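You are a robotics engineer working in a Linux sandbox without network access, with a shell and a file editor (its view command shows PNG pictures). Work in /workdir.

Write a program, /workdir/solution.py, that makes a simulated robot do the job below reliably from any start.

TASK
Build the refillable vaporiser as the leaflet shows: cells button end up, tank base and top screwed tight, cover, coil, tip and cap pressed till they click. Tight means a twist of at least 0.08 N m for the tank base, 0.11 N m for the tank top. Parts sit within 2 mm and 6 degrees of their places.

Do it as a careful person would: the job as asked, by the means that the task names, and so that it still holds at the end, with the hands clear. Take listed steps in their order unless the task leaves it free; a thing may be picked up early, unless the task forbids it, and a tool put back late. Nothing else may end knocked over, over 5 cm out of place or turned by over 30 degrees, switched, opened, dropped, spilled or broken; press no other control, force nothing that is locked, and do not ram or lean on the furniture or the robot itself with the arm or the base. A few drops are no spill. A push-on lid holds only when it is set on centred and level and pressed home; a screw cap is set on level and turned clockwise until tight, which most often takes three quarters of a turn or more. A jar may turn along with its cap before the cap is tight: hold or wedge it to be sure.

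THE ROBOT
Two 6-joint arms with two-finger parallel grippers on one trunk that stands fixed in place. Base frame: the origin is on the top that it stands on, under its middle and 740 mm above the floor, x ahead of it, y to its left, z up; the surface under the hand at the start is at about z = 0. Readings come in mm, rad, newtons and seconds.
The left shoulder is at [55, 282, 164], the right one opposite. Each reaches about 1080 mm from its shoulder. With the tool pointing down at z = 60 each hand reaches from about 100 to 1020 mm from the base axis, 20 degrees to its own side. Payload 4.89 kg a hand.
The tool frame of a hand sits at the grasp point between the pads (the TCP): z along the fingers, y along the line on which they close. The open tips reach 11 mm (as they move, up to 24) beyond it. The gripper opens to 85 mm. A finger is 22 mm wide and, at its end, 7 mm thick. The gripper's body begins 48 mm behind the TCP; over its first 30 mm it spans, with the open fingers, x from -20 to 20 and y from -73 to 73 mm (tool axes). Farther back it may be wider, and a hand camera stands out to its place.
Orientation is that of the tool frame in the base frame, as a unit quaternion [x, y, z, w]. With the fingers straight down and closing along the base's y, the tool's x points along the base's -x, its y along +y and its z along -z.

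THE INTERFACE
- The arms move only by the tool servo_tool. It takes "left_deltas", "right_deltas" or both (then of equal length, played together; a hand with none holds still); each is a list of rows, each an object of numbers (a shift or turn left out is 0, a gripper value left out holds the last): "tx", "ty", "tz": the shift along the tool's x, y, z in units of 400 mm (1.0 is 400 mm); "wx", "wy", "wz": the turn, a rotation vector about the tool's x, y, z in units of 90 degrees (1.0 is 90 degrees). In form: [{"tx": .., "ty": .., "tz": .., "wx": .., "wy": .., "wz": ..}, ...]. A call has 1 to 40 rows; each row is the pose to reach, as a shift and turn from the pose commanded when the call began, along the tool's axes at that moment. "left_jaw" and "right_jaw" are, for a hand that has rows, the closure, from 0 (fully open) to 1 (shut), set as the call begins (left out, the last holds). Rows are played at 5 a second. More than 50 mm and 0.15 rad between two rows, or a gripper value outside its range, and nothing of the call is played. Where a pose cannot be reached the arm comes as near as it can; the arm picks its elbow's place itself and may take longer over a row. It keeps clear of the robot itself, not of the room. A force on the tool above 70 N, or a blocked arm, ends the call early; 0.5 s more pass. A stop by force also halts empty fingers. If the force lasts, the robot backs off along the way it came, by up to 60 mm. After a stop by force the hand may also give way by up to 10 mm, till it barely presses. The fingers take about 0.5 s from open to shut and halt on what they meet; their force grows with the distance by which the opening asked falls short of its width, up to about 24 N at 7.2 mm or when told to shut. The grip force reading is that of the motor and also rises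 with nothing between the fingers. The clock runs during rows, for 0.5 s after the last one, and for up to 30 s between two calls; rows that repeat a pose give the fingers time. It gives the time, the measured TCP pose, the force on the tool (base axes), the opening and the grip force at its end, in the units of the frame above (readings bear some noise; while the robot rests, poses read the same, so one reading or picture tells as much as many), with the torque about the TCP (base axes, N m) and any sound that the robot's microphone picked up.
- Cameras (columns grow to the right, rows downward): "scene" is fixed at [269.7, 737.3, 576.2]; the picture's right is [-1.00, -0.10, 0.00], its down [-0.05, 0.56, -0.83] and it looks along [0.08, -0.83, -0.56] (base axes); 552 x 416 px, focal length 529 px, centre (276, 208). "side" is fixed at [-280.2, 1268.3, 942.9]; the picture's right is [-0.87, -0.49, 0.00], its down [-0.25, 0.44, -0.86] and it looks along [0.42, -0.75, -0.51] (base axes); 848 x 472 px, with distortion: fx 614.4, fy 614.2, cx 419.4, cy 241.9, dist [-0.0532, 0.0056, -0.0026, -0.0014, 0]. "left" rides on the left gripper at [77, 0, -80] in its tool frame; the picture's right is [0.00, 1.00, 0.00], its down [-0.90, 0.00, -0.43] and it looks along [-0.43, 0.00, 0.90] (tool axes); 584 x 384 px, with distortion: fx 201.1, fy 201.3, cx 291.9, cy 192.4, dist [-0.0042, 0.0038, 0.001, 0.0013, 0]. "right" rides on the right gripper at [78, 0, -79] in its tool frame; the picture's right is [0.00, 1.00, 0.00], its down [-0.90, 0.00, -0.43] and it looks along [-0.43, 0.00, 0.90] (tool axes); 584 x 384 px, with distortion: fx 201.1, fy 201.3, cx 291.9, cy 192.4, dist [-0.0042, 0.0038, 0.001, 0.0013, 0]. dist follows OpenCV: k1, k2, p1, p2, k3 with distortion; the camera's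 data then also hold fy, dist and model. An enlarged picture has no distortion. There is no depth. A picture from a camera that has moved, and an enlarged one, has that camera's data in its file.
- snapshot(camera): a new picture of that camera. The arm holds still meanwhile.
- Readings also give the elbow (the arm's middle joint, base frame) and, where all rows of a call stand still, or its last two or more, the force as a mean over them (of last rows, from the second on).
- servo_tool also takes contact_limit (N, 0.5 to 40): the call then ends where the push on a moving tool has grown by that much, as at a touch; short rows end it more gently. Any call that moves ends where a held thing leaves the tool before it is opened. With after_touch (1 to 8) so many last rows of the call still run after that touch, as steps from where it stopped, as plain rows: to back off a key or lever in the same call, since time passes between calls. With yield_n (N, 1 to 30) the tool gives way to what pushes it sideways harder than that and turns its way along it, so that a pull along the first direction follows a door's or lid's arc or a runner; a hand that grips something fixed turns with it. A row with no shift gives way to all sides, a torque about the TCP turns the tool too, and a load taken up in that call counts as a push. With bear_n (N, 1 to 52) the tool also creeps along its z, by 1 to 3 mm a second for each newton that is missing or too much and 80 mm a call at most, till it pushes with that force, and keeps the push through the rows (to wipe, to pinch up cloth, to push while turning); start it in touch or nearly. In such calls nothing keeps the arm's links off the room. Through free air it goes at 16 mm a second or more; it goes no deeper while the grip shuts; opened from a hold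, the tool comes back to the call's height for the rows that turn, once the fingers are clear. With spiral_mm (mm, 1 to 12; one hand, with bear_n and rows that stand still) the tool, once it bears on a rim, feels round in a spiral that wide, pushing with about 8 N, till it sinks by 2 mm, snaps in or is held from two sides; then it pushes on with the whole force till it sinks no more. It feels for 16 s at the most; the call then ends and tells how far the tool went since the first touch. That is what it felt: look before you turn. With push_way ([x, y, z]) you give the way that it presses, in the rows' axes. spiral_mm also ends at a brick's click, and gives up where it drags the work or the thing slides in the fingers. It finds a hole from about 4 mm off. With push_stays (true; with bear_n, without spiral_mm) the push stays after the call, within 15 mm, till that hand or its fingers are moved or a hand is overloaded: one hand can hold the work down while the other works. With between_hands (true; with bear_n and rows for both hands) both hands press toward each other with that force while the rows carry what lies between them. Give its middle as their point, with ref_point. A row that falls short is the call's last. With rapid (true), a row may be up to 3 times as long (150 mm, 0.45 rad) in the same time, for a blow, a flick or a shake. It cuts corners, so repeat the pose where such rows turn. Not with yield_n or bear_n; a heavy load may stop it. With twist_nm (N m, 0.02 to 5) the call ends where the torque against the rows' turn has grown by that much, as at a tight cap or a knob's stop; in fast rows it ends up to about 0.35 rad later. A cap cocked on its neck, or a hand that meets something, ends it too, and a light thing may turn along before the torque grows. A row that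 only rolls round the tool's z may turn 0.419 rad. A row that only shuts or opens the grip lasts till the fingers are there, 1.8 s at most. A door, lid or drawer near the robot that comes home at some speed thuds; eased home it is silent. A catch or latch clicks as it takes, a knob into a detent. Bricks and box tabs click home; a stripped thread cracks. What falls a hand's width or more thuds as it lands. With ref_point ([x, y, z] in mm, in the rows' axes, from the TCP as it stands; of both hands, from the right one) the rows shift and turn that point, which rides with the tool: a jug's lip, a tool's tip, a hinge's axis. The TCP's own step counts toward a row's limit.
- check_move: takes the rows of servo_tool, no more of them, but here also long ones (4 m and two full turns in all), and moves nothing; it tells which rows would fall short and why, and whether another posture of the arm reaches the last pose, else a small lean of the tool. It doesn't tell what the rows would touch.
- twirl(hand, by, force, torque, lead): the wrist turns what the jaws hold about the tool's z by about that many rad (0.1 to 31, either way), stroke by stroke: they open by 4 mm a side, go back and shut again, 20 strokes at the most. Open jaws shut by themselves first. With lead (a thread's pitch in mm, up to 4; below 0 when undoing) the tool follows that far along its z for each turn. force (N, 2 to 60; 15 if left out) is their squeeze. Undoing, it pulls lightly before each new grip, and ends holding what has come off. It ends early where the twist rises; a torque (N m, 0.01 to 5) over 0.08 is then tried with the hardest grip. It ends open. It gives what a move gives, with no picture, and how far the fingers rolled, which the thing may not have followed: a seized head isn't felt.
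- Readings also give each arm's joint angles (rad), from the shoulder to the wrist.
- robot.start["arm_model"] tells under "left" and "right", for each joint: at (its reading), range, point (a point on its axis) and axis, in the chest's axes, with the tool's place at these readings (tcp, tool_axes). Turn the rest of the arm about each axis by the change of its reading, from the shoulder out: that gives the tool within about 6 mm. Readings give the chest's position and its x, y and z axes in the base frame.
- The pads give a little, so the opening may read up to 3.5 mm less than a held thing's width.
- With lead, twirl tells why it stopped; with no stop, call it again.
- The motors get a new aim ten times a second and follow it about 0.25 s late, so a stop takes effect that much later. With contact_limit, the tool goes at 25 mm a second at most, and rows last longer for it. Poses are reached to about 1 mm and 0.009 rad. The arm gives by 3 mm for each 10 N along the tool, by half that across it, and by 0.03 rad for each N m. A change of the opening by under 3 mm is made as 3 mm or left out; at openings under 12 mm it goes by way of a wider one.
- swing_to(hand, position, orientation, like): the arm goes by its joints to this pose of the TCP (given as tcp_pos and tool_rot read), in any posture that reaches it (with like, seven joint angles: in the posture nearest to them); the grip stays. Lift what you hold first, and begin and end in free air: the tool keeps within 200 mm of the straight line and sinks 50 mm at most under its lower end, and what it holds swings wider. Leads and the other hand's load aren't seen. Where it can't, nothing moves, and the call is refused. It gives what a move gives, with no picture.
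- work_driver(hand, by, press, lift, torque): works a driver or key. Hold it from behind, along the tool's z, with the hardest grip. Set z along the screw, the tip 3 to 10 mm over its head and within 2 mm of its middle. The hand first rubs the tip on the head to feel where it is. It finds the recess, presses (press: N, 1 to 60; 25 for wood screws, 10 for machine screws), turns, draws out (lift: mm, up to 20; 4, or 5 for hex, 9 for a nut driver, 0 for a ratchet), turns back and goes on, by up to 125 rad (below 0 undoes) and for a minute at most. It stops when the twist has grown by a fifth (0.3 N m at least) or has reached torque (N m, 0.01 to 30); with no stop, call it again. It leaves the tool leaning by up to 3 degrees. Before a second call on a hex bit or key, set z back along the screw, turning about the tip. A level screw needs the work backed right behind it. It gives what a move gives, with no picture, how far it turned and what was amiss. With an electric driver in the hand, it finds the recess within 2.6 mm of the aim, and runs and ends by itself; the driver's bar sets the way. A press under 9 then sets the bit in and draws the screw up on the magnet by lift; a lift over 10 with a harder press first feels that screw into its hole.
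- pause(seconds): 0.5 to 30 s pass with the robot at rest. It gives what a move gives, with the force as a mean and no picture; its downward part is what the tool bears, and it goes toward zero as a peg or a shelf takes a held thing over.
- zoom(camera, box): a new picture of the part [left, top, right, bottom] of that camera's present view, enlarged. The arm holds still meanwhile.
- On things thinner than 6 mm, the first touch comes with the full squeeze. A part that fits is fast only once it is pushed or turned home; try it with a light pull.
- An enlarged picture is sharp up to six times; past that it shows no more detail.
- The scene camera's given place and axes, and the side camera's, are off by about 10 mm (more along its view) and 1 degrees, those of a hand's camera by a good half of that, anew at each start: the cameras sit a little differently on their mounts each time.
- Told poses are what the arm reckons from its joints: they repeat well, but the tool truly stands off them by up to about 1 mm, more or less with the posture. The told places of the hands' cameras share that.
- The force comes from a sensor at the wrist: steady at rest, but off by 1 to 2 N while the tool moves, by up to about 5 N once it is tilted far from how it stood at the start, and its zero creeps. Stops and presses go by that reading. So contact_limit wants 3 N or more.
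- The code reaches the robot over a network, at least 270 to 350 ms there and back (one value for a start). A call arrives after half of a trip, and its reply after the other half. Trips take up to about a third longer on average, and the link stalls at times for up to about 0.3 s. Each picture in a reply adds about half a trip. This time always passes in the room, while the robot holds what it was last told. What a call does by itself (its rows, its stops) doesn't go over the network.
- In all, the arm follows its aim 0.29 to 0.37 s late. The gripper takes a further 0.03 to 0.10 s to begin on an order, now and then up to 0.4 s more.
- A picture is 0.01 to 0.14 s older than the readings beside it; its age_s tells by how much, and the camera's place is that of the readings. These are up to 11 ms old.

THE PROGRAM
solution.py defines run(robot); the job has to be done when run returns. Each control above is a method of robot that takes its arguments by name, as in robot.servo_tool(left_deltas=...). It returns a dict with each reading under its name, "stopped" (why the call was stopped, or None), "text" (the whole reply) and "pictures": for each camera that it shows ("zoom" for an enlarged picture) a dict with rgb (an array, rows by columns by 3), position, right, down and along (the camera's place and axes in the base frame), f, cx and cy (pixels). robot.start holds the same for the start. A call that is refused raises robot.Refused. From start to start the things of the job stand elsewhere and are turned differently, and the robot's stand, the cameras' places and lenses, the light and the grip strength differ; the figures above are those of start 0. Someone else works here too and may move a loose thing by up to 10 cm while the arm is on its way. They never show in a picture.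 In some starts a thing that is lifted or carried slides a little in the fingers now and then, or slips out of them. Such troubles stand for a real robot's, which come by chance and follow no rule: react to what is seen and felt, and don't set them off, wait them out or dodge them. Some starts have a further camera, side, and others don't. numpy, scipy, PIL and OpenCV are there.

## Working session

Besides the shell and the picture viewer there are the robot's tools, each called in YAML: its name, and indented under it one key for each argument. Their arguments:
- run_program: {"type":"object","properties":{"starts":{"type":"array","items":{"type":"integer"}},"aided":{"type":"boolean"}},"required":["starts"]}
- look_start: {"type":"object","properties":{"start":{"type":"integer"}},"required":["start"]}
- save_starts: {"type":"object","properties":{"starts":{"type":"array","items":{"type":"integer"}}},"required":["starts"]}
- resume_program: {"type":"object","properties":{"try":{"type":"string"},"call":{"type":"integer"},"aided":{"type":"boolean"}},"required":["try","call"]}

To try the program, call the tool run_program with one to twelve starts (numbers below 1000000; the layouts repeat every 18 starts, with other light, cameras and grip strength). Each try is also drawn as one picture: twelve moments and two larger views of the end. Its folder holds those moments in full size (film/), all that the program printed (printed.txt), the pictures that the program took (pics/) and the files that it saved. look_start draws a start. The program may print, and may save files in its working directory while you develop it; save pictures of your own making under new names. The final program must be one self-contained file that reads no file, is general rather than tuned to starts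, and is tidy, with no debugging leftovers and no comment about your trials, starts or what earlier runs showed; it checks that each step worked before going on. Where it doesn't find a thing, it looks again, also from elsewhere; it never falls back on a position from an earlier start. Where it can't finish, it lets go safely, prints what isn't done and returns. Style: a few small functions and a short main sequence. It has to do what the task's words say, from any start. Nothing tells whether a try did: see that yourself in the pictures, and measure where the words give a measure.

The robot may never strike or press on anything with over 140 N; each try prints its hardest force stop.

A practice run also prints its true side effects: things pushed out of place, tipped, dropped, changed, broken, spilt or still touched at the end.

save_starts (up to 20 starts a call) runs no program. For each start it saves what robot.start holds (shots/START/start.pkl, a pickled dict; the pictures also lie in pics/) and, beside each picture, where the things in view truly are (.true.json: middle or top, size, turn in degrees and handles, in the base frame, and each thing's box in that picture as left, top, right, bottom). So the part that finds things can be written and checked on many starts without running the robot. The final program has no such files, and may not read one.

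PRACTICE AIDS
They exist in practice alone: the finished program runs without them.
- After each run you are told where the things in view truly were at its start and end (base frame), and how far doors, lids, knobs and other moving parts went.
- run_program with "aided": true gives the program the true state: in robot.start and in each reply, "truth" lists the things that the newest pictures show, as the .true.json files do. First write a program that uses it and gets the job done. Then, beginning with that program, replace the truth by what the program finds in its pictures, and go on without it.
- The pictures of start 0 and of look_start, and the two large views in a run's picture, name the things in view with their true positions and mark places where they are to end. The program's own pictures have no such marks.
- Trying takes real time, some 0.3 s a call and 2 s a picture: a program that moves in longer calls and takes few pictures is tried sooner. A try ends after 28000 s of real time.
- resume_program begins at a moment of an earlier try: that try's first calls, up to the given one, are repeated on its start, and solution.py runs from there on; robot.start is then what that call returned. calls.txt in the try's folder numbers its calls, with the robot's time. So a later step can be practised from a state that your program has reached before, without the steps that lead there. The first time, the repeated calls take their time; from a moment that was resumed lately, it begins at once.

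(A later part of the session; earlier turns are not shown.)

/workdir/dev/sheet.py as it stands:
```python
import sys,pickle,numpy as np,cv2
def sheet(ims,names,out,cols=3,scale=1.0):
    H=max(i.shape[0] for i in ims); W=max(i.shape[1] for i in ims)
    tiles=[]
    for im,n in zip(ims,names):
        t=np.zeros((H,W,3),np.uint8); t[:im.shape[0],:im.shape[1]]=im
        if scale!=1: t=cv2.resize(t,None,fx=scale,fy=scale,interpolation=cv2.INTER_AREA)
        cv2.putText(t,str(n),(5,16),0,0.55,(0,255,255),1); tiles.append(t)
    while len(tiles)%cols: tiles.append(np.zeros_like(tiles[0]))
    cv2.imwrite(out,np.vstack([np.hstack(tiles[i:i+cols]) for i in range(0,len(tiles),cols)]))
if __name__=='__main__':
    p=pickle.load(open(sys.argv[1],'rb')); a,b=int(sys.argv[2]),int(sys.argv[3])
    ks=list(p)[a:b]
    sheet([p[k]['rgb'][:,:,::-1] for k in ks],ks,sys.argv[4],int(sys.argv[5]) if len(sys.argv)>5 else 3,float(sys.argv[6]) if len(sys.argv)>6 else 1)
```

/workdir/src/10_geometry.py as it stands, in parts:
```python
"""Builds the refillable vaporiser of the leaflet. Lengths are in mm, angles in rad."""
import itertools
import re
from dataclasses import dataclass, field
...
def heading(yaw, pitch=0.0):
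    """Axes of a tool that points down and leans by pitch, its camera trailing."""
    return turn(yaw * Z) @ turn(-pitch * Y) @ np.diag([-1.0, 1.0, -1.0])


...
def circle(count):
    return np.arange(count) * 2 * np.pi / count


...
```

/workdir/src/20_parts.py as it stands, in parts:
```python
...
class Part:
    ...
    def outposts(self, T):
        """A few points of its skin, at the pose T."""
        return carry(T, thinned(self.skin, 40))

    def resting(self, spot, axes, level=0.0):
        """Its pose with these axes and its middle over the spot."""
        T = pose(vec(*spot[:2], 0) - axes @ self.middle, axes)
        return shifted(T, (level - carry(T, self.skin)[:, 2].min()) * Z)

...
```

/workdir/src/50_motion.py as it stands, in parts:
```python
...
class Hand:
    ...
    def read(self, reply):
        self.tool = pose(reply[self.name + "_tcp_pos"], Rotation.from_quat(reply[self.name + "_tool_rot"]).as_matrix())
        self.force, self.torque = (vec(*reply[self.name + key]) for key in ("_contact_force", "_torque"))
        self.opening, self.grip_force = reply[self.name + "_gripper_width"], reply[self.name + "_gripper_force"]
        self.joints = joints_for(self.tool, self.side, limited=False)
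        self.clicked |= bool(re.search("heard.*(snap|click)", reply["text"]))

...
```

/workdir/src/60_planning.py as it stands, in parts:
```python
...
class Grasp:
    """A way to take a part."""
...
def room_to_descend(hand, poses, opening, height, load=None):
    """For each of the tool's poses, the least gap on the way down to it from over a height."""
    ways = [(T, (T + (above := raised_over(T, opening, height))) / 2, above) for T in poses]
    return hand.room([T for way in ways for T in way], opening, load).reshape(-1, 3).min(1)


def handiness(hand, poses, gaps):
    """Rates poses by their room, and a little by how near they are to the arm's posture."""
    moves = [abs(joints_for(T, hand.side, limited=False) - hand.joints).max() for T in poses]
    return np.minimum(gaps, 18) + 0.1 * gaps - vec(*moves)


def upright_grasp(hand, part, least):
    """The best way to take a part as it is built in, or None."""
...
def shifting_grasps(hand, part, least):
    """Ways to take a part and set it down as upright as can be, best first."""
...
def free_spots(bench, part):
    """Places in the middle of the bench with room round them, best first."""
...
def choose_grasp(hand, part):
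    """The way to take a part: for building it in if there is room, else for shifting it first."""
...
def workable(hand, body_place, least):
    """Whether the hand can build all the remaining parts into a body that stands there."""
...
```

```bash
cd /workdir; cat src/50_motion.py src/60_planning.py
```

```text
# -------------------------------------------------------------------- motion

GIVE = 0.3      # mm by which the arm gives along the tool for each newton
BOARD_SLOPE = 0.51
PARKED = vec(1.6, -0.05, 0.6, 3.1, np.pi / 2, 0)      # stretched upward, out of the other arm's way
ASIDE = vec(0, -0.35, 1.0, 0.65, np.pi / 2, 0)
MOST_STEPS = 16


class Bench:
    """What the arms have to keep clear of."""

    def __init__(self, parts):
        self.front_edge, self.back_wall, self.right_wall = -60.0, 630.0, -530.0
        self.rows = np.arange(-800.0, 1000.0, 4.0)
        self.board_edge = np.full(len(self.rows), 380.0)     # for each row, where a leaning leaflet begins
        self.clutter = np.zeros((0, 3))
        self.level = 80.0       # till the bench is charted, anything may stand this high anywhere
        self.parts = parts      # the body, and the parts that are still loose
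        self.tint = None        # of the bench top in the hand's pictures
        self.surveys = 0
        self.tree = None

    def rebuild(self, without=()):
        clouds = [carry(part.place, part.skin) for part in self.parts if part.place is not None and part not in without]
        self.tree = cKDTree(np.vstack([self.clutter, vec(0, 0, 0)] + clouds))

    def holds(self, spots):
        x, y = spots[..., 0], spots[..., 1]
        back = np.minimum(self.back_wall, np.interp(y, self.rows, self.board_edge))
        return (x > self.front_edge) & (x < back - 6) & (y > self.right_wall)

    def gap(self, spheres):
        """For each row of spheres, the least gap to the room and to the things on the bench, up to 40 mm."""
        x, y, z, r = np.moveaxis(spheres, -1, 0)
        gap = np.minimum(y - self.right_wall, self.back_wall - x)
        edge = ndimage.minimum_filter1d(self.board_edge, 3)
        for aside in (0, -15, 15, -40, 40, -70, 70):
            ahead = np.interp(y + aside, self.rows, edge) - x
            board = np.maximum(0.89 * ahead + 0.45 * z, z - 270)
            gap = np.minimum(gap, np.hypot(np.maximum(board, 0), aside) + np.minimum(board, 0) * (aside == 0))
        low = z - r < 220
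        gap[low] = np.minimum(gap[low], self.tree.query(spheres[low][:, :3], distance_upper_bound=120)[0])
        return np.minimum((gap - r).min(-1), 40)


class Hand:
    """An arm with its gripper and camera."""

    def __init__(self, robot, name, bench):
        self.robot, self.name, self.bench, self.side = robot, name, bench, 1 if name == "left" else -1
        self.mount, self.other = NOMINAL_MOUNT, None
        self.grasp = None                   # how it holds a part, while it does
        self.clicked = self.tuned = self.troubled = False
        self.lens = robot.start["pictures"][name]
        self.read(robot.start)
        self.aim = self.tool                # the pose last commanded, from which rows count

    def read(self, reply):
        self.tool = pose(reply[self.name + "_tcp_pos"], Rotation.from_quat(reply[self.name + "_tool_rot"]).as_matrix())
        self.force, self.torque = (vec(*reply[self.name + key]) for key in ("_contact_force", "_torque"))
        self.opening, self.grip_force = reply[self.name + "_gripper_width"], reply[self.name + "_gripper_force"]
        self.joints = joints_for(self.tool, self.side, limited=False)
        self.clicked |= bool(re.search("heard.*(snap|click)", reply["text"]))

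    def rows(self, poses):
        steps = [inv(self.aim) @ T for T in poses]
        return [dict(zip(("tx", "ty", "tz", "wx", "wy", "wz"),
                         np.r_[S[:3, 3] / 400, rotation_vector(S[:3, :3]) / (np.pi / 2)].tolist())) for S in steps]

    def servo(self, poses, opening=None, **options):
        """Plays the poses, one a row. Returns the last reply."""
        if opening is not None:
            options[self.name + "_jaw"] = float(np.clip(1 - opening / 85, 0, 1))
        for first in range(0, len(poses), 40):
            batch = poses[first:first + 40]
            reply = self.robot.servo_tool(**{self.name + "_deltas": self.rows(batch)}, **options)
            self.read(reply)
            if reply["stopped"]:
                self.aim = self.tool
                break
            if "bear_n" in options:
                self.aim = self.tool @ pose((1 + GIVE * options["bear_n"]) * Z)
                break
            off = norm(self.tool[:3, 3] - batch[-1][:3, 3])
            self.aim = between(batch[-1], self.tool, off / 3.5 + 1e-9)[0] if off < 2.5 else self.tool
        return reply

    def line(self, goal, step=30, **options):
        return self.servo(between(self.aim, goal, step) + [goal], **options)

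    def rise(self, height):
        self.line(shifted(self.tool, height * Z), 15)

    def relax(self):
        self.line(self.tool)

    def roll(self, angle, step, **options):
        """Turns about the tool's own z; clockwise from above where the angle is positive."""
        count = int(abs(angle) / step) + 1
        turns = [angle * min(k / count, 1) for k in range(1, count + 3)]
        return self.servo([self.aim @ pose(axes=turn(by * Z)) for by in turns], **options)

    def jaws(self, opening):
        return self.servo([self.aim] * 2, opening)

    def pause(self, seconds=0.5):
        self.read(self.robot.pause(seconds=seconds))

    def zoom(self, corner, share):
        """An enlarged picture of a share of the camera's view, from a corner given in shares too."""
        box = np.r_[corner, corner + share] * np.tile(np.shape(self.lens["rgb"])[1::-1], 2)
        return View(self.robot.zoom(camera=self.name, box=box.tolist())["pictures"]["zoom"], self)

    def picture(self, points, margin):
        """An enlarged picture that holds the points, with a margin."""
        seen = carry(inv(self.tool @ self.mount), points)
        pixels = np.vstack([self.lens["f"] * (seen[:, :2] + side * margin) / np.maximum(seen[:, 2:], 1) for side in (-1, 1)])
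        shares = (pixels + (self.lens["cx"], self.lens["cy"])) / np.shape(self.lens["rgb"])[1::-1]
        share = np.clip(np.ptp(shares, axis=0).max(), 1 / 6, 1)
        return self.zoom(np.clip((shares.min(0) + shares.max(0) - share) / 2, 0, 1 - share), share)

    def spheres(self):
        arm, tools = arm_spheres(self.joints, self.side)
        hand = np.vstack([hand_spheres(self.opening), pad_spheres(self.opening)])
        return np.hstack([arm, spheres_at(tools, hand)])[0]

    def gaps(self, joints, opening, load=None, touching=False):
        """For rows of joint angles, the least gap to anything. Pads and load may be touching the bench top."""
        arm, tools = arm_spheres(joints, self.side)
        hand, tips = spheres_at(tools, hand_spheres(opening)), pad_spheres(opening)
        if load is not None:
            tips = np.vstack([tips, np.c_[load, np.full(len(load), 2.0)]])
        tips = spheres_at(tools, tips)
        moving = np.hstack([arm[:, 4:] + (0, 0, 0, 4), hand])
        everything = np.hstack([moving, tips])
        lowest = moving if touching else everything
        fixed = np.vstack([MAST, self.other.spheres()]) + (0, 0, 0, 6)
        return np.min([self.bench.gap(everything), (lowest[..., 2] - lowest[..., 3]).min(1) + 5 - self.bench.level,
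                       gap_between(np.hstack([arm[:, 1:3], moving, tips[:, ::7]]), fixed),
                       gap_between(np.hstack([arm[:, 22:], hand, tips[:, ::7]]), arm[:, :10]) - 5,
                       gap_between(hand[:, :1], arm[:, 14:25])], 0)

    def room(self, poses, opening, load=None):
        """The least gap at each of the tool's poses; far below zero where the arm doesn't reach."""
        joints = [joints_for(T, self.side) for T in poses]
        reached = np.array([j is not None for j in joints])
        gaps = np.full(len(poses), -999.0)
        if reached.any():
            gaps[reached] = self.gaps(vec(*[j for j in joints if j is not None]), opening, load, touching=True)
        return gaps

    def load(self):
        return np.zeros((0, 3)) if self.grasp is None else self.grasp.part.outposts(self.grasp.hold)

    def route(self, goal, opening):
        """Joint angles that lead to the goal through free air, or None."""
        def gaps(way):
            return self.gaps(way, opening, self.load())

        def lifted(joints, height):
            tool = arm_spheres(joints, self.side)[1][0]
            low = carry(tool, np.vstack([pad_spheres(opening)[:, :3], self.load()]))[:, 2].min()
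            higher = joints_for(shifted(tool, max(height - low, 0) * Z), self.side)
            return joints if higher is None else higher

        def rated(stops):
            stops = [self.joints, *stops, goal]
            way = np.vstack([np.linspace(a, b, int(abs(b - a).max() / 0.025) + 2)[1:] for a, b in zip(stops, stops[1:])])
            needed = np.minimum(min(12, last, max(first, 3)), first + 0.4 * np.arange(len(way))) - 1.5
            if (gaps(way[::6]) < needed[::6]).any() or ((found := gaps(way)) < needed).any():
                return np.inf, way
            return len(way) + np.maximum(25 - found, 0).sum(), way
        first, last = gaps(vec(self.joints, goal))
        near = norm((arm_spheres(goal, self.side)[1][0] - self.tool)[:2, 3]) < 115
        headroom = max(95, self.bench.parts[0].height + 15)
        chance = np.random.default_rng(0)
        plain = [[]] * int(near) + [[lifted(self.joints, z), lifted(goal, z)] for z in headroom + vec(0, 40, 90, 160)]
        detours = ([lifted(self.joints, z), np.clip((self.joints + goal) / 2 + chance.normal(0, .4, 6), JOINT_LOW, JOINT_HIGH),
                    lifted(goal, z)] for z in chance.uniform(headroom, 330, 300))
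        for ways in (plain, itertools.islice(detours, 30), detours) if last >= 0 else ():
            cost, way = min(map(rated, ways), key=lambda pair: pair[0])
            if cost < np.inf:
                return way
        return None

    def swing(self, joints, opening=None):
        """Goes through free air to the joint angles, setting the jaws on the way."""
        self.bench.rebuild()
        way = None if joints is None else self.route(joints, max(self.opening, opening or 0))
        if way is None:
            raise Setback(f"the {self.name} arm finds no free way")
        dense, poses = arm_spheres(way, self.side)[1], [self.aim]
        for k, (T, after) in enumerate(zip(dense, dense[1:])):
            step = inv(poses[-1]) @ after
            longest = 25 if k < 4 or k > len(dense) - 6 else 45
            if norm(step[:3, 3]) > longest or norm(rotation_vector(step[:3, :3])) > 0.135:
                poses += between(poses[-1], T, 48, 0.145)
        reply = self.servo(poses[1:] + between(poses[-1], dense[-1], 48, 0.145) + [dense[-1]], opening)
        if reply["stopped"] or norm(self.tool[:3, 3] - dense[-1][:3, 3]) > 6:
            raise Setback(f"the {self.name} arm fell short: {reply['stopped']}")

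    def travel(self, goal, opening=None):
        self.swing(joints_for(goal, self.side), opening)

    def viewpoint(self, point, axes, distance, slant=0.0):
        """The tool's pose for a look at a point, along a line that slants from the tool's z toward the fingers."""
        return pose(point - axes @ (self.mount[:3, 3] + distance * turn(-slant * Y) @ Z), axes)


# ------------------------------------------------------------------ planning

PITCHES = vec(-70, -55, -40, -20, 0, 20, 35) * DEG
LEEWAY = 12         # by how much the jaws open wider than a part


@dataclass
class Grasp:
    """A way to take a part."""
    part: Part
    tool: np.ndarray            # the tool's pose where it takes the part
    width: float
    pitch: float = 0            # of the tool, where it sets the part down
    for_building: bool = False
    hold: np.ndarray = None     # the part's pose in the tool's frame
    bias: np.ndarray = None     # from the hold as the camera makes it out to the true one

    def __post_init__(self):
        self.hold = inv(self.tool) @ self.part.place
        self.opening = self.width + LEEWAY


def raised_over(T, opening, height):
    """The tool's pose, raised till the pads clear a height."""
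    return shifted(T, max(height + 18 - carry(T, pad_spheres(opening)[:, :3])[:, 2].min(), 20) * Z)


def room_to_descend(hand, poses, opening, height, load=None):
    """For each of the tool's poses, the least gap on the way down to it from over a height."""
    ways = [(T, (T + (above := raised_over(T, opening, height))) / 2, above) for T in poses]
    return hand.room([T for way in ways for T in way], opening, load).reshape(-1, 3).min(1)


def handiness(hand, poses, gaps):
    """Rates poses by their room, and a little by how near they are to the arm's posture."""
    moves = [abs(joints_for(T, hand.side, limited=False) - hand.joints).max() for T in poses]
    return np.minimum(gaps, 18) + 0.1 * gaps - vec(*moves)


def upright_grasp(hand, part, least):
    """The best way to take a part as it is built in, or None."""
    poses = [part.place @ pose(part.gripped_at(), heading(yaw)) for yaw in circle(24 if part.round else 2)]
    poses = [T for T in poses if T[2, 2] < -.9 and abs(T[2, 1]) < .1]
    if poses:
        gaps = room_to_descend(hand, poses, part.width + LEEWAY, part.top())
        if gaps.max() >= least:
            best = poses[np.argmax(handiness(hand, poses, gaps) - 99 * (gaps < least))]
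            return Grasp(part, best, part.width, for_building=True)
    return None


def sides(part):
    """The headings and widths at which the jaws can close on a part as it rests."""
    axes, widths = part.place[:3, :3].T, np.ptp(part.skin, axis=0)
    faces = [(yaw_of(axes[k]) + np.pi / 2 + half, widths[k]) for k in range(2 * part.round, 3) for half in circle(2)
             if abs(axes[k, 2]) < .1 and widths[k] < 70]
    flanks = circle(16) if abs(axes[2, 2]) > .99 else yaw_of(axes[2]) + circle(2)
    return faces + [(yaw, widths[0]) for yaw in flanks if part.round]


def firmest_hold(part, width, taken, left):
    """The pose in the fingers at which the pads cover most of a part's girth, and yet stay off the bench
    where it is taken and where it is left. These two are the tool's axes there."""
    axes, tip = taken.T @ part.place[:3, :3], fingertip(width)
    girth = part.girth() @ axes.T
    places = vec(*itertools.product(range(-30, 31), [0], range(-35, 35))) + tip * Z - axes @ part.middle
    points = places[:, None] + girth
    covered = ramp(np.minimum(10.5 - abs(points[..., 0]), tip - points[..., 2]), 0, 2.5) * (points[..., 2] > tip - 25)
    corners = vec((-8, 0, tip - 4), (8, 0, tip - 4))
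    heights = np.min([(corners @ R[2]).min() - 3 - places @ R[2] - (part.skin @ (R[2] @ axes)).min() for R in (taken, left)], 0)
    lever = norm(places + axes @ part.middle - (tip - 6) * Z, axis=1)
    firmness = np.minimum(covered.sum(1), 14) + 0.5 * np.minimum(heights, 3) - 0.1 * lever - 99 * (heights < .8)
    hold = pose(places[firmness.argmax()], axes)
    free = gap_between(hand_spheres(width)[:4], np.c_[part.outposts(hold), np.zeros(40)]) > 0
    return hold if free and heights[firmness.argmax()] >= .8 and covered[firmness.argmax()].sum() > .3 * min(len(girth), 12) else None


def shifting_grasps(hand, part, least):
    """Ways to take a part and set it down as upright as can be, best first."""
    options = []
    for (yaw, width), pitch in itertools.product(sides(part), PITCHES):
        ahead, aside, up = turn(-yaw * Z) @ part.place[:3, 2]
        lean = np.arctan2(ahead, up) if abs(aside) < .5 else 2.0
        goals = {lean} if abs(aside) > .5 else {lean, 0} if abs(lean) < 2.5 else {lean, np.pi / 2, -np.pi / 2}
        for goal in goals:
            last = pitch + (lean - goal + np.pi) % (2 * np.pi) - np.pi
            if PITCHES[0] - .02 < last < PITCHES[-1] + .02:
                options.append((yaw, width, pitch, last, abs(goal)))
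    found = []
    for yaw, width, pitch, last, lean in options:
        if (hold := firmest_hold(part, width, heading(yaw, pitch), heading(yaw, last))) is not None:
            T = part.place @ inv(hold)
            if (gap := room_to_descend(hand, [T], width + LEEWAY, part.top())[0]) >= least:
                found.append((min(gap, 12) - 30 * lean - 6 * max(abs(pitch), abs(last)), Grasp(part, T, width, last)))
    return [grasp for _, grasp in sorted(found, key=lambda pair: -pair[0])]


def free_spots(bench, part):
    """Places in the middle of the bench with room round them, best first."""
    spots = grid(20)
    spots = spots[bench.holds(spots + 90 * X) & (spots[..., 0] > 130) & (abs(spots[..., 1] - 60) < 270)]
    room = np.minimum(bench.tree.query(spots + 5 * Z)[0], distance_to(bench.parts[:1], spots) - 40 * (part is not bench.parts[0]))
    merit = np.minimum(room, 75 + part.size) - 0.08 * norm(spots - (280, 80, 0), axis=1)
    return spots[np.argsort(-merit)[:40]]


def landing(hand, grasp):
    """The tool's pose in which to set a part down on a free spot, or None."""
    part, hold = grasp.part, grasp.hold
    for least, spot in itertools.product((14, 5), free_spots(hand.bench, part)):
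        poses = [part.resting(spot, heading(yaw, grasp.pitch) @ hold[:3, :3]) @ inv(hold) for yaw in circle(16)]
        gaps = room_to_descend(hand, poses, grasp.opening, 2 * part.size, part.outposts(hold))
        for k in np.argsort(-handiness(hand, poses, gaps)):
            if gaps[k] >= least and (part is not hand.bench.parts[0] or workable(hand, poses[k] @ hold, least)):
                return poses[k]
    return None


def choose_grasp(hand, part):
    """The way to take a part: for building it in if there is room, else for shifting it first."""
    hand.bench.rebuild([part])
    for least in (4, 1, -3):
        if part is not hand.bench.parts[0] and (grasp := upright_grasp(hand, part, least)):
            return grasp
        for grasp in shifting_grasps(hand, part, least)[:6]:
            if landing(hand, grasp) is not None:
                return grasp
    part.place = None
    raise Setback(f"there is no way to take the {part.name}")


def seat_poses(body_place, part, yaws):
    return [body_place @ pose(part.seat + part.gripped_at(), heading(yaw)) for yaw in yaws]


def seat_room(hand, poses):
    """For poses of the tool at a seat, the least gap there and where the camera looks down on that seat."""
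    lookouts = [hand.viewpoint(T[:3, 3], T[:3, :3], LOOKING_DISTANCE) for T in poses]
    return np.minimum(hand.room(poses, 45), hand.room(lookouts, 45))


def free_roll(hand, T):
    """The range of turns about its own z, from this pose, through which the tool is free."""
    turns = np.arange(-60, 61) * 0.1
    joints = joints_for(T, hand.side, limited=False) - hand.side * turns[:, None] * np.eye(6)[5]
    blocked = turns[(abs(joints[:, 5]) > JOINT_HIGH[5] - .1) | (hand.gaps(joints, 45, touching=True) < 6)]
    return blocked[blocked < 0].max(initial=-6) + .1, blocked[blocked > 0].min(initial=6) - .1


def workable(hand, body_place, least):
    """Whether the hand can build all the remaining parts into a body that stands there."""
    for part in hand.bench.parts[1:]:
        poses = seat_poses(body_place, part, circle(part.headings))
        gaps = seat_room(hand, poses)
        if gaps.max() < least or part.twist and np.ptp(free_roll(hand, poses[gaps.argmax()])) < 2:
            return False
    return True


def seat_pose(hand, body, part):
    """The tool's best pose for bringing a part to its seat; for a screw, at the start of a long free turn."""
    hand.bench.rebuild([body, part])
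    poses = seat_poses(body.place, part, circle(part.headings))
    gaps = seat_room(hand, poses)
    merit = handiness(hand, poses, gaps)
    for k in np.flatnonzero((gaps > 6) & (part.twist > 0)):
        merit[k] += 8 * min(free_roll(hand, poses[k])[1], 4)
    return poses[merit.argmax()]


def lookouts(hand, point, wanted_yaw):
    """Two poses from which to measure what lies at a point: as straight from above as there is room for, and from aslant."""
    ways = vec(*itertools.product(wanted_yaw + circle(24), vec(0, -25, 20, -45, 35) * DEG, (0, .25, .5)))
    poses = [hand.viewpoint(point, heading(yaw, pitch), LOOKING_DISTANCE, slant) for yaw, pitch, slant in ways]
    rays = unit(vec(*[(T @ hand.mount)[:3, 3] for T in poses]) - point)
    sightlines = np.dstack([point + rays[:, None] * np.linspace(45, 180, 8)[:, None], np.full((len(rays), 8), 8.0)])
    unseen = np.minimum(hand.bench.gap(sightlines), gap_between(sightlines, np.vstack([MAST, hand.other.spheres()]))) < 0
    gaps = hand.room(poses, LOOKING_OPENING)
    merit = np.minimum(gaps, 14) - 999 * (gaps < 4) - 60 * unseen - 10 * abs(ways[:, 1])
    first = np.argmax(merit - 60 * np.arccos(rays[:, 2]) + 4 * np.cos(ways[:, 0] - wanted_yaw))
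    apart = np.arccos(np.clip(rays @ rays[first], -1, 1))
    second = np.argmax(merit - 60 * abs(apart - .5) - 20 * np.arccos(rays[:, 2]) + 6 * np.cos(ways[:, 0] - ways[first, 0]))
    if gaps[first] < 4:
        raise Setback(f"the {hand.name} hand finds no place to look from")
    return poses[first], poses[second]
```

```bash
cd /workdir; cat src/70_looking.py src/80_skills.py src/90_main.py; cat dev/dbg.py dev/lib.py dev/p2.py
```

```text
# ------------------------------------------------------------- looking about

STATIONS = [(330, 370, -60, -10), (400, 240, -90, 0), (260, 150, -90, -20), (200, -10, 0, -20), (350, -210, 50, -20),
            (400, -220, -175, 0), (310, -70, -175, -20)]        # x, y, yaw and pitch of the tool over the bench
SEARCH_ORDER = ("body", "first cell", "second cell", "seal ring", "air ring", "dust cap", "coil", "drip tip", "cover",
                "tank top", "tank base", "tube")                # the most striking first


def survey(hand):
    """Pictures of the whole bench, each time from a little elsewhere."""
    chance, views = np.random.default_rng(hand.bench.surveys), []
    for x, y, yaw, pitch in STATIONS + chance.uniform(-1, 1, (len(STATIONS), 4)) * (35, 35, 25, 0) * (hand.bench.surveys > 0):
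        try:
            hand.travel(pose((x, y, 250), heading(yaw * DEG, pitch * DEG)), 85)
        except Setback:
            continue
        views += [hand.zoom(vec(*corner), .5) for corner in itertools.product((0, .5), repeat=2)]
    hand.bench.surveys += 1
    if len(views) < 12:
        raise Setback("too little of the bench can be seen")
    return views


def tune_camera(hand, views, ring):
    """Calibrates the hand's camera on a ring, which it looks at from all round."""
    hand.bench.tint = table_tint(views)
    chart_room(hand.bench, views)
    spots = likely_spots(hand.bench, views, ring)[:4]
    if not len(spots):
        raise Setback(f"the {ring.name} is not to be seen")
    spot = max(spots, key=lambda spot: sum(identify([view], ring, [spot], 20)[1] for view in views))
    spot, chosen, close = carry(calibrate(hand, views, ring, spot)[0], ring.middle), [], []
    for pitch, slant, distance in ((0, 0, LOOKING_DISTANCE), (0, .5, LOOKING_DISTANCE), (0, 0, 320), (.35, .45, 230)):
        poses = [hand.viewpoint(spot, heading(yaw, pitch), distance, slant) for yaw in circle(18)]
        free = [T for T, gap in zip(poses, hand.room(poses, 85)) if gap > 15]
        chosen += free[len(chosen) // 3::len(free) // 3 + 1][:3]
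    for T in sorted(chosen, key=lambda T: joints_for(T, hand.side)[5]):
        hand.travel(T)
        close.append(hand.picture(spot[None], 50))
    if calibrate(hand, views + close, ring, spot)[1] < 7:
        raise Setback("the pictures don't agree on how the camera sits")
    hand.tuned = True
    return close


def find_parts(hand):
    """Looks the whole bench over for the body and the loose parts, and charts everything else."""
    bench = hand.bench
    loose = sorted((part for part in bench.parts if not part.laid), key=lambda part: SEARCH_ORDER.index(part.name))
    bench.level = max(80, bench.parts[0].height + 10)
    views = survey(hand)
    close = [] if hand.tuned else tune_camera(hand, views, next(part for part in loose if part.colour == "orange"))
    chart_room(bench, views)
    for part in bench.parts:
        part.place = None
    for part in loose:
        T, rating = identify(views, part, likely_spots(bench, views, part)[:16], 8 + part.size / 2)
        part.place = T if rating > .06 else None
    chart_clutter(bench, views + close)
    bench.level = 0


def inspect(hand, part, yaw):
    """Measures from close by where a part is and how it rests."""
    hand.bench.rebuild([part])
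    point, views = carry(part.place, part.middle), []
    for T in lookouts(hand, carry(part.place, part.middle * (1 + (part.height > 70))), yaw):
        hand.travel(T, LOOKING_OPENING)
        views.append(hand.picture(point[None], part.size + 14))
    T, rating = identify(views, part, [point], 13)
    if rating < .1:
        part.place = None
        part.mistaken.append(point)
        raise Setback(f"the {part.name} is not where it was seen")
    free_turn = .1 * (not part.round or T[2, 2] ** 2 < .99)
    fitted = fit(views, part, T, vec(3, 3, 1.5, 0, 0, free_turn))[0]
    part.place = shifted(fitted, (T - fitted)[2, 3] * Z)


def sight_seat(hand, body, part):
    """Measures the body's top from over a part's seat. Returns the tool's pose at that seat."""
    seat = seat_pose(hand, body, part)
    top = carry(body.place, vec(*part.seat[:2], body.height))
    hand.travel(hand.viewpoint(top, seat[:3, :3], LOOKING_DISTANCE))
    view = hand.picture(carry(body.place, vec((-30, 0, 70), (STACK, 0, body.height))), 25)
    T = search([view], body, body.place, 5, .06, by_colour=False)[0]
    T = fit([view], body, T, vec(3, 3, 0, 0, 0, .05), lowest=55)[0]
    T, borne = fit([view], body, T, vec(2, 2, 0, 0, 0, .002), lowest=body.height - 22)
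    if borne < .2:
        body.place = None
        raise Setback("the body is not where it was")
    seat, body.place = T @ inv(body.place) @ seat, T
    return seat


def sight_hold(hand, part, hold):
    """How a part near the given pose in the tool's frame seems to sit there, and the share of its edges that say so."""
    view = hand.picture(part.outposts(hand.tool @ hold), 6)
    T, borne = fit([view], part, hand.tool @ hold, vec(1.5, 1, 2.5, 0, .06, 0), hand.tool)
    return inv(hand.tool) @ T, borne


# ------------------------------------------------------------------ handling

def holding(hand, width):
    return hand.grip_force > .8 and width - 7 < hand.opening < width + 2.5


def take(hand, grasp):
    part = grasp.part
    above = raised_over(grasp.tool, grasp.opening, part.top())
    hand.travel(above, grasp.opening)
    hand.line(grasp.tool, 6, contact_limit=5)
    hold, place, part.place = inv(hand.tool) @ part.place, part.place, None
    if norm((hold - grasp.hold)[:3, 3]) > 3:
        raise Setback(f"the fingers met something on their way to the {part.name}")
    seeming = sight_hold(hand, part, hold)[0]
    hand.jaws(grasp.width - part.squeeze)
    if not holding(hand, grasp.width):
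        hand.jaws(grasp.opening)
        raise Setback(f"the fingers missed the {part.name}")
    grasp.bias = inv(seeming) @ hold
    grasp.hold = shifted(hold, (grasp.hold - hold)[1, 3] * Y)
    hand.grasp = grasp
    hand.line(above, 10)


def check_hold(hand):
    """Takes up how the part has slid in the fingers. Returns whether it still sits well enough to be built in."""
    grasp = hand.grasp
    if not holding(hand, grasp.width):
        raise Setback(f"the {grasp.part.name} has slipped out")
    seeming, borne = sight_hold(hand, grasp.part, grasp.hold @ inv(grasp.bias))
    hold = seeming @ grasp.bias
    hold = shifted(hold, (grasp.hold - hold)[1, 3] * Y)
    if norm(grasp.part.outposts(hold) - grasp.part.outposts(grasp.hold), axis=1).max() > .8:
        grasp.hold = hold
    return True


def let_go(hand):
    hand.jaws(hand.grasp.opening)
    hand.grasp = None


def put_down(hand):
    """Sets the held part on a free spot of the bench."""
    grasp, part = hand.grasp, hand.grasp.part
    hand.bench.rebuild()
    if (goal := landing(hand, grasp)) is None:
        raise Setback(f"there is no room to set the {part.name} down")
    hand.travel(shifted(goal, 30 * Z))
    check_hold(hand)
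    goal = shifted(goal, -part.outposts(goal @ grasp.hold)[:, 2].min() * Z)
    hand.line(shifted(goal, 7 * Z), 4, contact_limit=4)["stopped"] or hand.line(shifted(goal, -6 * Z), 1, contact_limit=3)
    T = hand.tool @ grasp.hold
    part.place = part.resting(carry(T, part.middle), T[:3, :3])
    let_go(hand)
    hand.line(raised_over(hand.tool, grasp.opening, part.top()), 10)


def slip_in(hand, part, goal, offsets):
    """Lowers the held part toward its seat, at one offset after the other till it enters."""
    def excess():
        return hand.tool[2, 3] - goal[2, 3]
    for offset in offsets:
        aside = goal @ pose((*offset, 0))
        hand.line(shifted(aside, (excess() + 2.5) * Z))
        hand.line(shifted(aside, -1.5 * Z), 2.5, contact_limit=4)
        if excess() > part.slack:
            hand.servo([hand.aim] * 5, bear_n=6)
            hand.relax()
        if not holding(hand, part.width):
            return False
        if excess() < part.slack:
            return True
        hand.rise(2.5)
    return False


def lay(hand, body, part):
    """Brings the held part onto its seat."""
    ring = [(np.cos(a), np.sin(a)) for a in circle(6)]
    for offsets in (vec((0, 0), *ring) * 1.1, vec((0, 0), *ring)[:, ::-1] * 2):
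        seat = sight_seat(hand, body, part)
        if not check_hold(hand):
            break
        hold = hand.grasp.hold
        axes = seat[:3, :3] @ turn(np.cross(Z, hold[:3, 2]))
        goal = pose(carry(body.place, part.seat) - axes @ hold[:3, 3], axes)
        hover = shifted(goal, (body.height - part.seat[2] + 14) * Z)
        hand.travel(hover)
        hand.clicked = False
        if slip_in(hand, part, goal, offsets):
            part.laid = True
            return
        hand.line(hover, 10)
    raise Setback(f"the {part.name} doesn't go onto its seat")


def tamp(hand, body, part):
    """Presses a part home with the fingertips, till it clicks if it is one that does."""
    home = pose(carry(body.place, part.seat + (part.height + fingertip(part.tamp)) * Z), hand.aim[:3, :3])
    hand.line(shifted(home, (part.slack + 5) * Z), 15)
    hand.jaws(part.tamp)
    touched = hand.line(shifted(home, -4 * Z), 2, contact_limit=4)["stopped"]
    for force in ((12, 20, 30, 40, 50) if part.clicks else (7,)) * bool(touched):
        hand.servo([hand.aim] * 8, bear_n=force)
        if hand.clicked:
            break
    hand.relax()
    excess = hand.tool[2, 3] - home[2, 3]
    hand.rise(35)
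    if not touched:
        part.laid = False
        raise Setback(f"the {part.name} is not on its seat")
    if excess > 2 or part.clicks and not hand.clicked:
        raise Setback(f"the {part.name} is not home")


def grip_again(hand, part):
    hand.jaws(part.width - part.squeeze)
    if not holding(hand, part.width):
        hand.jaws(part.width + LEEWAY)
        part.laid = False
        raise Setback(f"the {part.name} is not on its seat")


def tighten(hand, part):
    """Turns on in small steps, bearing down so that the body stays. Returns whether the twist was reached."""
    hand.pause()
    idle = hand.torque[2]
    grip_again(hand, part)
    for step in range(12):
        hand.roll(.07, .1, bear_n=13 + step)
        if tight := hand.torque[2] - idle > part.twist:
            break
    hand.relax()
    hand.jaws(part.width + LEEWAY)
    return tight


def screw(hand, body, part):
    """Screws a part down, stroke by stroke, and tightens it."""
    hand.bench.rebuild([body, part])
    for _ in range(18):
        back, ahead = free_roll(hand, hand.tool)
        if hand.grasp is None:
            hand.roll(back, .4)
            ahead -= back
            grip_again(hand, part)
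        firm = hand.roll(ahead, .2, bear_n=9, twist_nm=.07)["stopped"]
        hand.relax()
        hand.jaws(part.width + LEEWAY)
        if hand.grasp is not None:
            hand.line(hand.tool @ pose(hand.grasp.hold[0, 3] * X))
            hand.grasp = None
        if firm:
            back, ahead = free_roll(hand, hand.tool)
            hand.roll(min(max(ahead - 1, back), 0), .4)
            if tighten(hand, part):
                break
    else:
        raise Setback(f"the {part.name} doesn't get tight")
    excess = hand.tool[2, 3] - (part.seat + part.gripped_at())[2]
    hand.line(raised_over(hand.tool, hand.opening, part.seat[2] + part.height), 10)
    if excess > 2:
        raise Setback(f"the {part.name} binds before it is down")


def fasten(hand, body, part):
    """Makes a part fast that lies on its seat, and counts it to the body from then on."""
    if hand.grasp is None:
        seat = sight_seat(hand, body, part)
        hand.travel(raised_over(seat, part.width + LEEWAY, part.seat[2] + part.height + part.slack), part.width + LEEWAY)
        if part.twist:
            hand.line(shifted(seat, Z), 4, contact_limit=4)
    elif not part.twist:
        let_go(hand)
    if part.twist:
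        screw(hand, body, part)
    else:
        tamp(hand, body, part)
    body.absorb(part)
    hand.bench.parts.remove(part)
    body.measured = not part.twist


# ------------------------------------------------------------- the sequence

def fetch(hand, part):
    """Takes a part. Returns whether it is held as it is built in; if not, it has been set down in a better way."""
    inspect(hand, part, yaw_of(-choose_grasp(hand, part).tool[:3, 0]))
    grasp = choose_grasp(hand, part)
    take(hand, grasp)
    if not grasp.for_building:
        put_down(hand)
    return grasp.for_building


def advance(hand, body, part):
    """Takes the next step toward having a part built in."""
    hand.bench.rebuild([body])
    if body.place is None or part.place is None and not part.laid:
        find_parts(hand)
        body.measured = False
    elif not body.measured:
        inspect(hand, body, yaw_of(body.place[:3, 0]))
        body.measured = True
    elif part.laid:
        fasten(hand, body, part)
    elif not workable(hand, body.place, 7):
        body.measured = fetch(hand, body)
    elif fetch(hand, part):
        lay(hand, body, part)
        fasten(hand, body, part)


def recover(hand):
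    """Gets the hand empty and clear after a setback."""
    if hand.grasp is not None and (hand.grasp.part.laid or not holding(hand, hand.grasp.width)):
        let_go(hand)
    if hand.tool[2, 3] < 220 and joints_for(shifted(hand.tool, 40 * Z), hand.side) is not None:
        hand.rise(40)
    if hand.grasp is not None:
        put_down(hand)


def build_in(hand, body, part):
    """Returns whether the part is in and fast."""
    for _ in range(MOST_STEPS):
        try:
            if hand.troubled:
                recover(hand)
            hand.troubled = False
            advance(hand, body, part)
        except (Setback, hand.robot.Refused) as setback:
            print(f"Setback: {setback}")
            hand.troubled = True
        if part not in hand.bench.parts:
            return True
    return False


def make_room(hand):
    """Lifts both hands, and stretches the other arm upward."""
    for each in (hand, hand.other):
        each.line(shifted(each.tool, max(360 - each.tool[2, 3], 0) * Z))
    if hand.other.route(PARKED, 85) is None:
        hand.swing(ASIDE)
    hand.other.swing(PARKED)


def run(robot):
    body, *parts = make_kit()
    bench = Bench([body, *parts])
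    hand, other = Hand(robot, "left", bench), Hand(robot, "right", bench)
    hand.other, other.other = other, hand
    bench.rebuild()
    make_room(hand)
    for part in parts:
        if not build_in(hand, body, part):
            break
    recover(hand)
    print("Not done: " + ", ".join(part.name for part in bench.parts[1:]) if bench.parts[1:] else "The vaporiser is built.")
import pickle, time, re
np.set_printoptions(precision=2, suppress=True, linewidth=200)
PICS = {}
LOG = open('log.txt', 'w')
def log(*a): print(*a, file=LOG, flush=True)
def keep(name, view, items=()):
    im = view.rgb[:, :, ::-1].copy()
    for pieces, T in items:
        for q in view.trace(pieces, inv(view.camera) @ T)[1]:
            x, y = np.round(q).astype(int)
            if 0 <= x < im.shape[1] and 0 <= y < im.shape[0]: im[y, x] = (255, 0, 255)
    cv2.imwrite(f'k{len(PICS):03d}_{name}.jpg'.replace(' ', '_'), im, [1, 92])
    PICS[f'{len(PICS)}_{name}'] = dict(rgb=view.rgb, f=view.focal, cx=view.centre[0] + .5, cy=view.centre[1] + .5, tool=view.tool, mount=view.hand.mount, opening=view.opening, hand=view.hand.name, items=[T for _, T in items])
def dump(): pickle.dump(PICS, open('pics.pkl', 'wb'))
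def extra(reply):
    keys = r'^(t|left_|right_|chest)'
    return ' | '.join(l for l in reply['text'].split('\n') if not re.match(r'^(t:|left_|right_|chest|head pan|(left|right) joints allow)', l))
class Logged:
    def __init__(s, robot): s.r = robot; s.start = robot.start; s.Refused = robot.Refused; s.n = 0; s.truth = robot.start.get('truth'); s.loud = True
    def __getattr__(s, name):
        def call(**k):
            r = getattr(s.r, name)(**k); s.n += 1
            if r.get('truth'): s.truth = r['truth']
            if name in ('zoom', 'snapshot'): return r
            if name == 'check_move': log('   check', r['text']); return r
            h = k.get('hand') or ('left' if 'left_deltas' in k else 'right' if 'right_deltas' in k else s.h); s.h = h
            opts = {a: (round(b, 3) if isinstance(b, float) else b) for a, b in k.items() if not a.endswith('deltas')}
            e = extra(r)
            if s.loud or e or set(opts) - {h + '_jaw'}:
                log(f"   #{s.n} t{r['t']} {h[0]} {name[:5]}{len(k.get(h + '_deltas', []))}", opts or '', 'p', r[h + '_tcp_pos'], 'F', r[h + '_contact_force'], 'T', r[h + '_torque'], 'w', r[h + '_gripper_width'], r[h + '_gripper_force'], e[:330])
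            return r
        return call
import glob,pickle,sys
exec(''.join(open(f).read() for f in sorted(glob.glob('/workdir/src/*.py'))))
np.set_printoptions(precision=2, suppress=True, linewidth=200)
class FakeHand:
    def __init__(s,d): s.tool,s.mount,s.opening,s.name=d['tool'],d['mount'],d['opening'],d['hand']
def load(run):
    P=pickle.load(open(f'/workdir/runs/{run}/pics.pkl','rb')); V={}
    for k,d in P.items():
        v=View(d,FakeHand(d)); v.items=d.get('items'); v.key=k; V[int(k.split('_')[0])]=v
    return V
def overlay(view,items,scale=2):
    im=cv2.resize(view.rgb[:,:,::-1],None,fx=scale,fy=scale,interpolation=cv2.INTER_CUBIC)
    for pieces,T in items:
        for q in view.trace(pieces,inv(view.camera)@T)[1]:
            cv2.circle(im,tuple(np.round((q+.5)*scale-.5).astype(int).tolist()),1,(255,0,255),-1)
    return im
def profile(views,T,rmax,z0,z1,res=.1):
    """edge energy of circles (r,z) about T's axis: geometric mean over views"""
    rs=np.arange(0,rmax,res); zs=np.arange(z0,z1,res); a=circle(90); out=[]
    for v in views:
        m=np.zeros((len(zs),len(rs)))
        for i,z in enumerate(zs):
            P=np.stack([rs[:,None]*np.cos(a),rs[:,None]*np.sin(a),np.full((len(rs),len(a)),z)],-1)
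            px=v.project(carry(T,P)); n=unit(np.roll(px,-1,1)-np.roll(px,1,1))[...,::-1]*(1,-1)
            g=norm(v.colours(px+n*.7,1.0)-v.colours(px-n*.7,1.0),axis=-1); t=norm(v.colours(px+n[...,::-1]*(.7,-.7),1.0)-v.colours(px-n[...,::-1]*(.7,-.7),1.0),axis=-1)
            m[i]=(np.maximum(g-2*t,0)/(g+4)*v.shows(px)).mean(1)
        out.append(m)
    m=np.mean(out,0)
    pk=(m==ndimage.maximum_filter(m,7))&(m>.08)
    L=sorted([(round(zs[i],1),round(rs[j],1),round(m[i,j],2)) for i,j in zip(*np.nonzero(pk)) if rs[j]>1.5],key=lambda t:-t[2])[:24]
    return m,sorted(L)
class R0:
    start={'text':'','pictures':{n:dict(rgb=np.zeros((384,584,3)),f=201.1,cx=292,cy=192) for n in('left','right')}}
for n in('left','right'):
    R0.start.update({n+'_tcp_pos':[400,0,300],n+'_tool_rot':[0,1,0,0],n+'_contact_force':[0,0,0],n+'_torque':[0,0,0],n+'_gripper_width':85,n+'_gripper_force':0})
def fake():
    b=Bench(make_kit()); b.rebuild(); L,R=Hand(R0,'left',b),Hand(R0,'right',b); L.other,R.other=R,L; L.joints=ASIDE; R.joints=PARKED; return b,L,R
import json
RUNS=sorted(glob.glob('/workdir/runs/019_*')+glob.glob('/workdir/runs/020_*'))
def dataset(k):
    b,L,R=fake(); R.joints=ASIDE; run=RUNS[k]; P=pickle.load(open(run+'/pics.pkl','rb')); out={}
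    for key,d in P.items():
        L.tool=d['tool']; L.opening=d['opening']; L.joints=joints_for(L.tool,1,False)
        v=View(d,L); v.key=key; out.setdefault(key.split('_')[1].split()[0],[]).append(v)
    T={}
    for t in json.load(open(run+'/truth.json')):
        if not any(norm(vec(*t['centre'])-u['centre'])<4 for u in T.get(t['name'],[])): T.setdefault(t['name'],[]).append(t)
    return b,L,R,out,T
TRUTH_NAME = {'body': 'vaporiser body', 'first cell': 'battery cell', 'second cell': 'battery cell', 'cover': 'cell cover', 'coil': 'heating coil', 'tube': 'tank tube'}
def truth_of(T,p): return T[TRUTH_NAME.get(p.name,p.name)][-1 if p.name=='second cell' else 0]
def scene(k):
    b,L,R=fake(); d=pickle.load(open(f'/workdir/dev/scene{k}.pkl','rb')); b.parts=make_kit(); vars(b).update(d['bench']); b.level=0; L.mount=d['mount']
    for p in b.parts: p.place=d['places'][p.name]
    return b,L,R
exec(open('/workdir/dev/lib.py').read())
import time
for k in map(int,sys.argv[1:]):
    b,L,R=scene(k); t0=time.time(); out=[]; body=b.parts[0]
    st=pickle.load(open(f'/workdir/shots/{k}/start.pkl','rb')); b0=Bench(make_kit()); b0.rebuild(); R0.start=st; l,r=Hand(R0,'left',b0),Hand(R0,'right',b0); l.other,r.other=r,l
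    for h in (l,r): h.joints=joints_for(shifted(h.tool,max(360-h.tool[2,3],0)*Z),h.side,False)
    w=r.route(PARKED,85); out.append('park %s'%(None if w is None else len(w)))
    b.rebuild([body]); w=workable(L,body.place,7)
    for p in list(b.parts):
        if p is body and w: continue
        try:
            for i in range(4):
                b.rebuild([p]); lookouts(L,carry(p.place,p.middle),0); g=choose_grasp(L,p)
                if g.for_building: break
                T=landing(L,g); p.place=T@g.hold; out.append('%s %.0f>%.0f'%(p.name.split()[-1],np.degrees(np.arcsin(-g.tool[2,0])),g.pitch/DEG))
                if p is body: break
            if p is not body:
                S=seat_pose(L,body,p)
                if p.twist: out.append('roll %.1f %.1f'%free_roll(L,S))
        except Setback as e: out.append('FAIL '+str(e))
        if p is not body: body.absorb(p); b.parts.remove(p)
    print(k,round(time.time()-t0),' | '.join(out),flush=True)
```

```bash
cd /workdir; python - <<'E'
import re
p='src/60_planning.py'; s=open(p).read()
s=s.replace('''    pitch: float = 0            # of the tool, where it sets the part down
''','''    pitch: float = 0            # of the tool, where it sets the part down
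    gain: float = 0             # by how much the part stands more upright then
''')
s=s.replace("options.append((yaw, width, pitch, last, abs(goal)))","options.append((yaw, width, pitch, last, abs(lean) - abs(goal)))")
s=s.replace('''    for yaw, width, pitch, last, lean in options:''','''    for yaw, width, pitch, last, gain in options:''')
s=s.replace("found.append((min(gap, 12) - 30 * lean - 6 * max(abs(pitch), abs(last)), Grasp(part, T, width, last)))","found.append((min(gap, 12) + 30 * gain - 6 * max(abs(pitch), abs(last)), Grasp(part, T, width, last, gain)))")
old=s[s.index("def landing("):s.index("def choose_grasp(")]
new='''def leads_on(hand, part, place, least):
    """Whether the work could go on with the part at this place."""
    if part is hand.bench.parts[0]:
        return workable(hand, place, least)
    moved = copy.copy(part)
    moved.place = place
    if place[2, 2] > .9:
        return upright_grasp(hand, moved, least) is not None
    return any(grasp.gain > .3 for grasp in shifting_grasps(hand, moved, least))


def landing(hand, grasp):
    """The tool's pose in which to set a part down on a free spot, or None."""
    part, hold = grasp.part, grasp.hold
    for least, spot in itertools.product((10, 4), free_spots(hand.bench, part)):
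        poses = [part.resting(spot, heading(yaw, grasp.pitch) @ hold[:3, :3]) @ inv(hold) for yaw in circle(16)]
        gaps = room_to_descend(hand, poses, grasp.opening, 2 * part.size, part.outposts(hold))
        for k in np.argsort(-handiness(hand, poses, gaps)):
            if gaps[k] >= least and leads_on(hand, part, poses[k] @ hold, least):
                return poses[k]
    return None


'''
s=s.replace(old,new)
open(p,'w').write(s)
p='src/10_geometry.py'; s=open(p).read()
s=s.replace("import itertools\n","import copy\nimport itertools\n")
open(p,'w').write(s)
E
(timeout 550 python dev/p2.py 7 8 9 10 > /tmp/a.txt 2>&1 &  timeout 550 python dev/p2.py 13 16 17 12 > /tmp/b.txt 2>&1; wait); cat /tmp/a.txt /tmp/b.txt
```

```text
7 15 park 80 | roll -1.5 4.2 | coil 20>20 | coil 35>-55 | roll -1.5 4.2 | tip 20>-70
8 13 park 66 | roll -1.6 4.1 | coil 0>0 | coil 20>-70 | tube 20>20 | roll -1.6 4.1 | tip 20>-70
9 25 park 107 | cell 20>20 | cell -55>35 | cover 20>20 | roll -1.5 4.1 | coil 35>-55 | roll -1.5 4.1 | tip -0>0 | tip 35>-55
10 14 park 67 | roll -1.3 4.3 | coil -0>0 | coil -55>35 | roll -1.6 4.1 | tip 0>0 | tip -55>35
13 15 park 65 | roll -1.5 4.2 | coil -0>0 | coil 20>-70 | tube 20>20 | roll -1.5 4.2 | tip 0>0 | tip 20>-70
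16 15 park 77 | cover 20>20 | roll -1.6 4.1 | coil -40>-40 | coil 35>-55 | tube -20>-20 | roll -1.6 4.1 | tip 35>-55 | cap 20>20
17 11 park 65 | roll -1.5 4.1 | coil 35>-55 | roll -1.5 4.1 | tip -70>20
12 10 park 76 | roll -1.6 4.1 | coil 20>-70 | roll -1.6 4.1 | tip 35>-55 | cap -20>-20
```

```bash
cd /workdir; df -h . | tail -1; du -sh runs; ls runs | tail -5; ls runs/020_*/ | head -20; ls $(ls -d runs/020_* | head -1)/pics | head -5; head -c 900 $(ls -d runs/020_* | head -1)/truth.json; cat dev/ks.py; cat dev/mosaic.py
```

```text
/dev/vda        252G  2.8G   79G   4% /
1.3G	runs
020_start31
020_start32
020_start33
020_start34
020_start35
runs/020_start27/:
calls.txt
film
film.png
k000_survey_left0.jpg
k001_survey_left0.jpg
k002_survey_left0.jpg
k003_survey_left0.jpg
k004_survey_left1.jpg
k005_survey_left1.jpg
k006_survey_left1.jpg
k007_survey_left1.jpg
k008_survey_left2.jpg
k009_survey_left2.jpg
k010_survey_left2.jpg
k011_survey_left2.jpg
k012_survey_left3.jpg
k013_survey_left3.jpg
k014_survey_left3.jpg
k015_survey_left3.jpg
000_left.json
000_left.png
000_right.json
000_right.png
000_scene.json
[{"name": "vaporiser body", "centre": [25.0, -204.0, 38.0], "size": [84.0, 32.0, 76.0], "yaw": 71.0, "tilt": 0, "foot_top_z": [0.0, 76.0]}, {"name": "battery cell", "centre": [286.0, 327.0, 9.0], "size": [18.0, 18.0, 65.0], "yaw": 179.0, "tilt": 90, "foot_top_z": [-2.0, 20.0]}, {"name": "battery cell", "centre": [238.0, 39.0, 33.0], "size": [18.0, 18.0, 65.0], "yaw": -85.0, "tilt": 0, "foot_top_z": [0.0, 65.0]}, {"name": "air ring", "centre": [234.0, -79.0, 17.0], "size": [31.0, 31.0, 7.0], "yaw": -90.0, "tilt": 0, "foot_top_z": [14.0, 21.0]}, {"name": "seal ring", "centre": [234.0, -131.0, 16.0], "size": [29.0, 29.0, 4.0], "yaw": -90.0, "tilt": 0, "foot_top_z": [14.0, 18.0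]}, {"name": "tank tube", "centre": [122.0, 98.0, 13.0], "size": [28.0, 28.0, 26.0], "yaw": 102.0, "tilt": 0, "foot_top_z": [0.0, 26.0]}, {"name": "cell cover", "centre": [10.0, 197.0, 8.0], "size": [51.0, 32.0, 16.0],import sys,glob,cv2
sys.path.insert(0,'/workdir/dev')
from sheet import sheet
d=sys.argv[1]; out=sys.argv[2]; cols=int(sys.argv[3]); scale=float(sys.argv[4]); ids=sys.argv[5:]
fs=[]
for i in ids:
    if '-' in i:
        a,b=map(int,i.split('-')); r=range(a,b+1)
    else: r=[int(i)]
    for k in r: fs+=sorted(glob.glob(f'{d}/k{k:03d}_*.jpg'))
sheet([cv2.imread(f) for f in fs],[f.split('/')[-1][1:-4] for f in fs],out,cols,scale)
import sys,pickle,numpy as np,cv2
P=list(pickle.load(open(f'/workdir/runs/{sys.argv[1]}/pics.pkl','rb')).items())
S=[d['rgb'][:384,:584,::-1] for k,d in P if 'survey' in k]
M=[np.hstack([np.vstack(S[i:i+2]),np.vstack(S[i+2:i+4])]) for i in range(0,len(S),4)]
ids=[int(a) for a in sys.argv[3:]] or range(6); M=[M[i] for i in ids]
im=np.vstack([np.hstack(M[i:i+2]) for i in range(0,len(M),2)]) if len(M)>1 else M[0]
cv2.imwrite('/workdir/pics/m.png',cv2.resize(im,None,fx=float(sys.argv[2]),fy=float(sys.argv[2]),interpolation=cv2.INTER_AREA))
```

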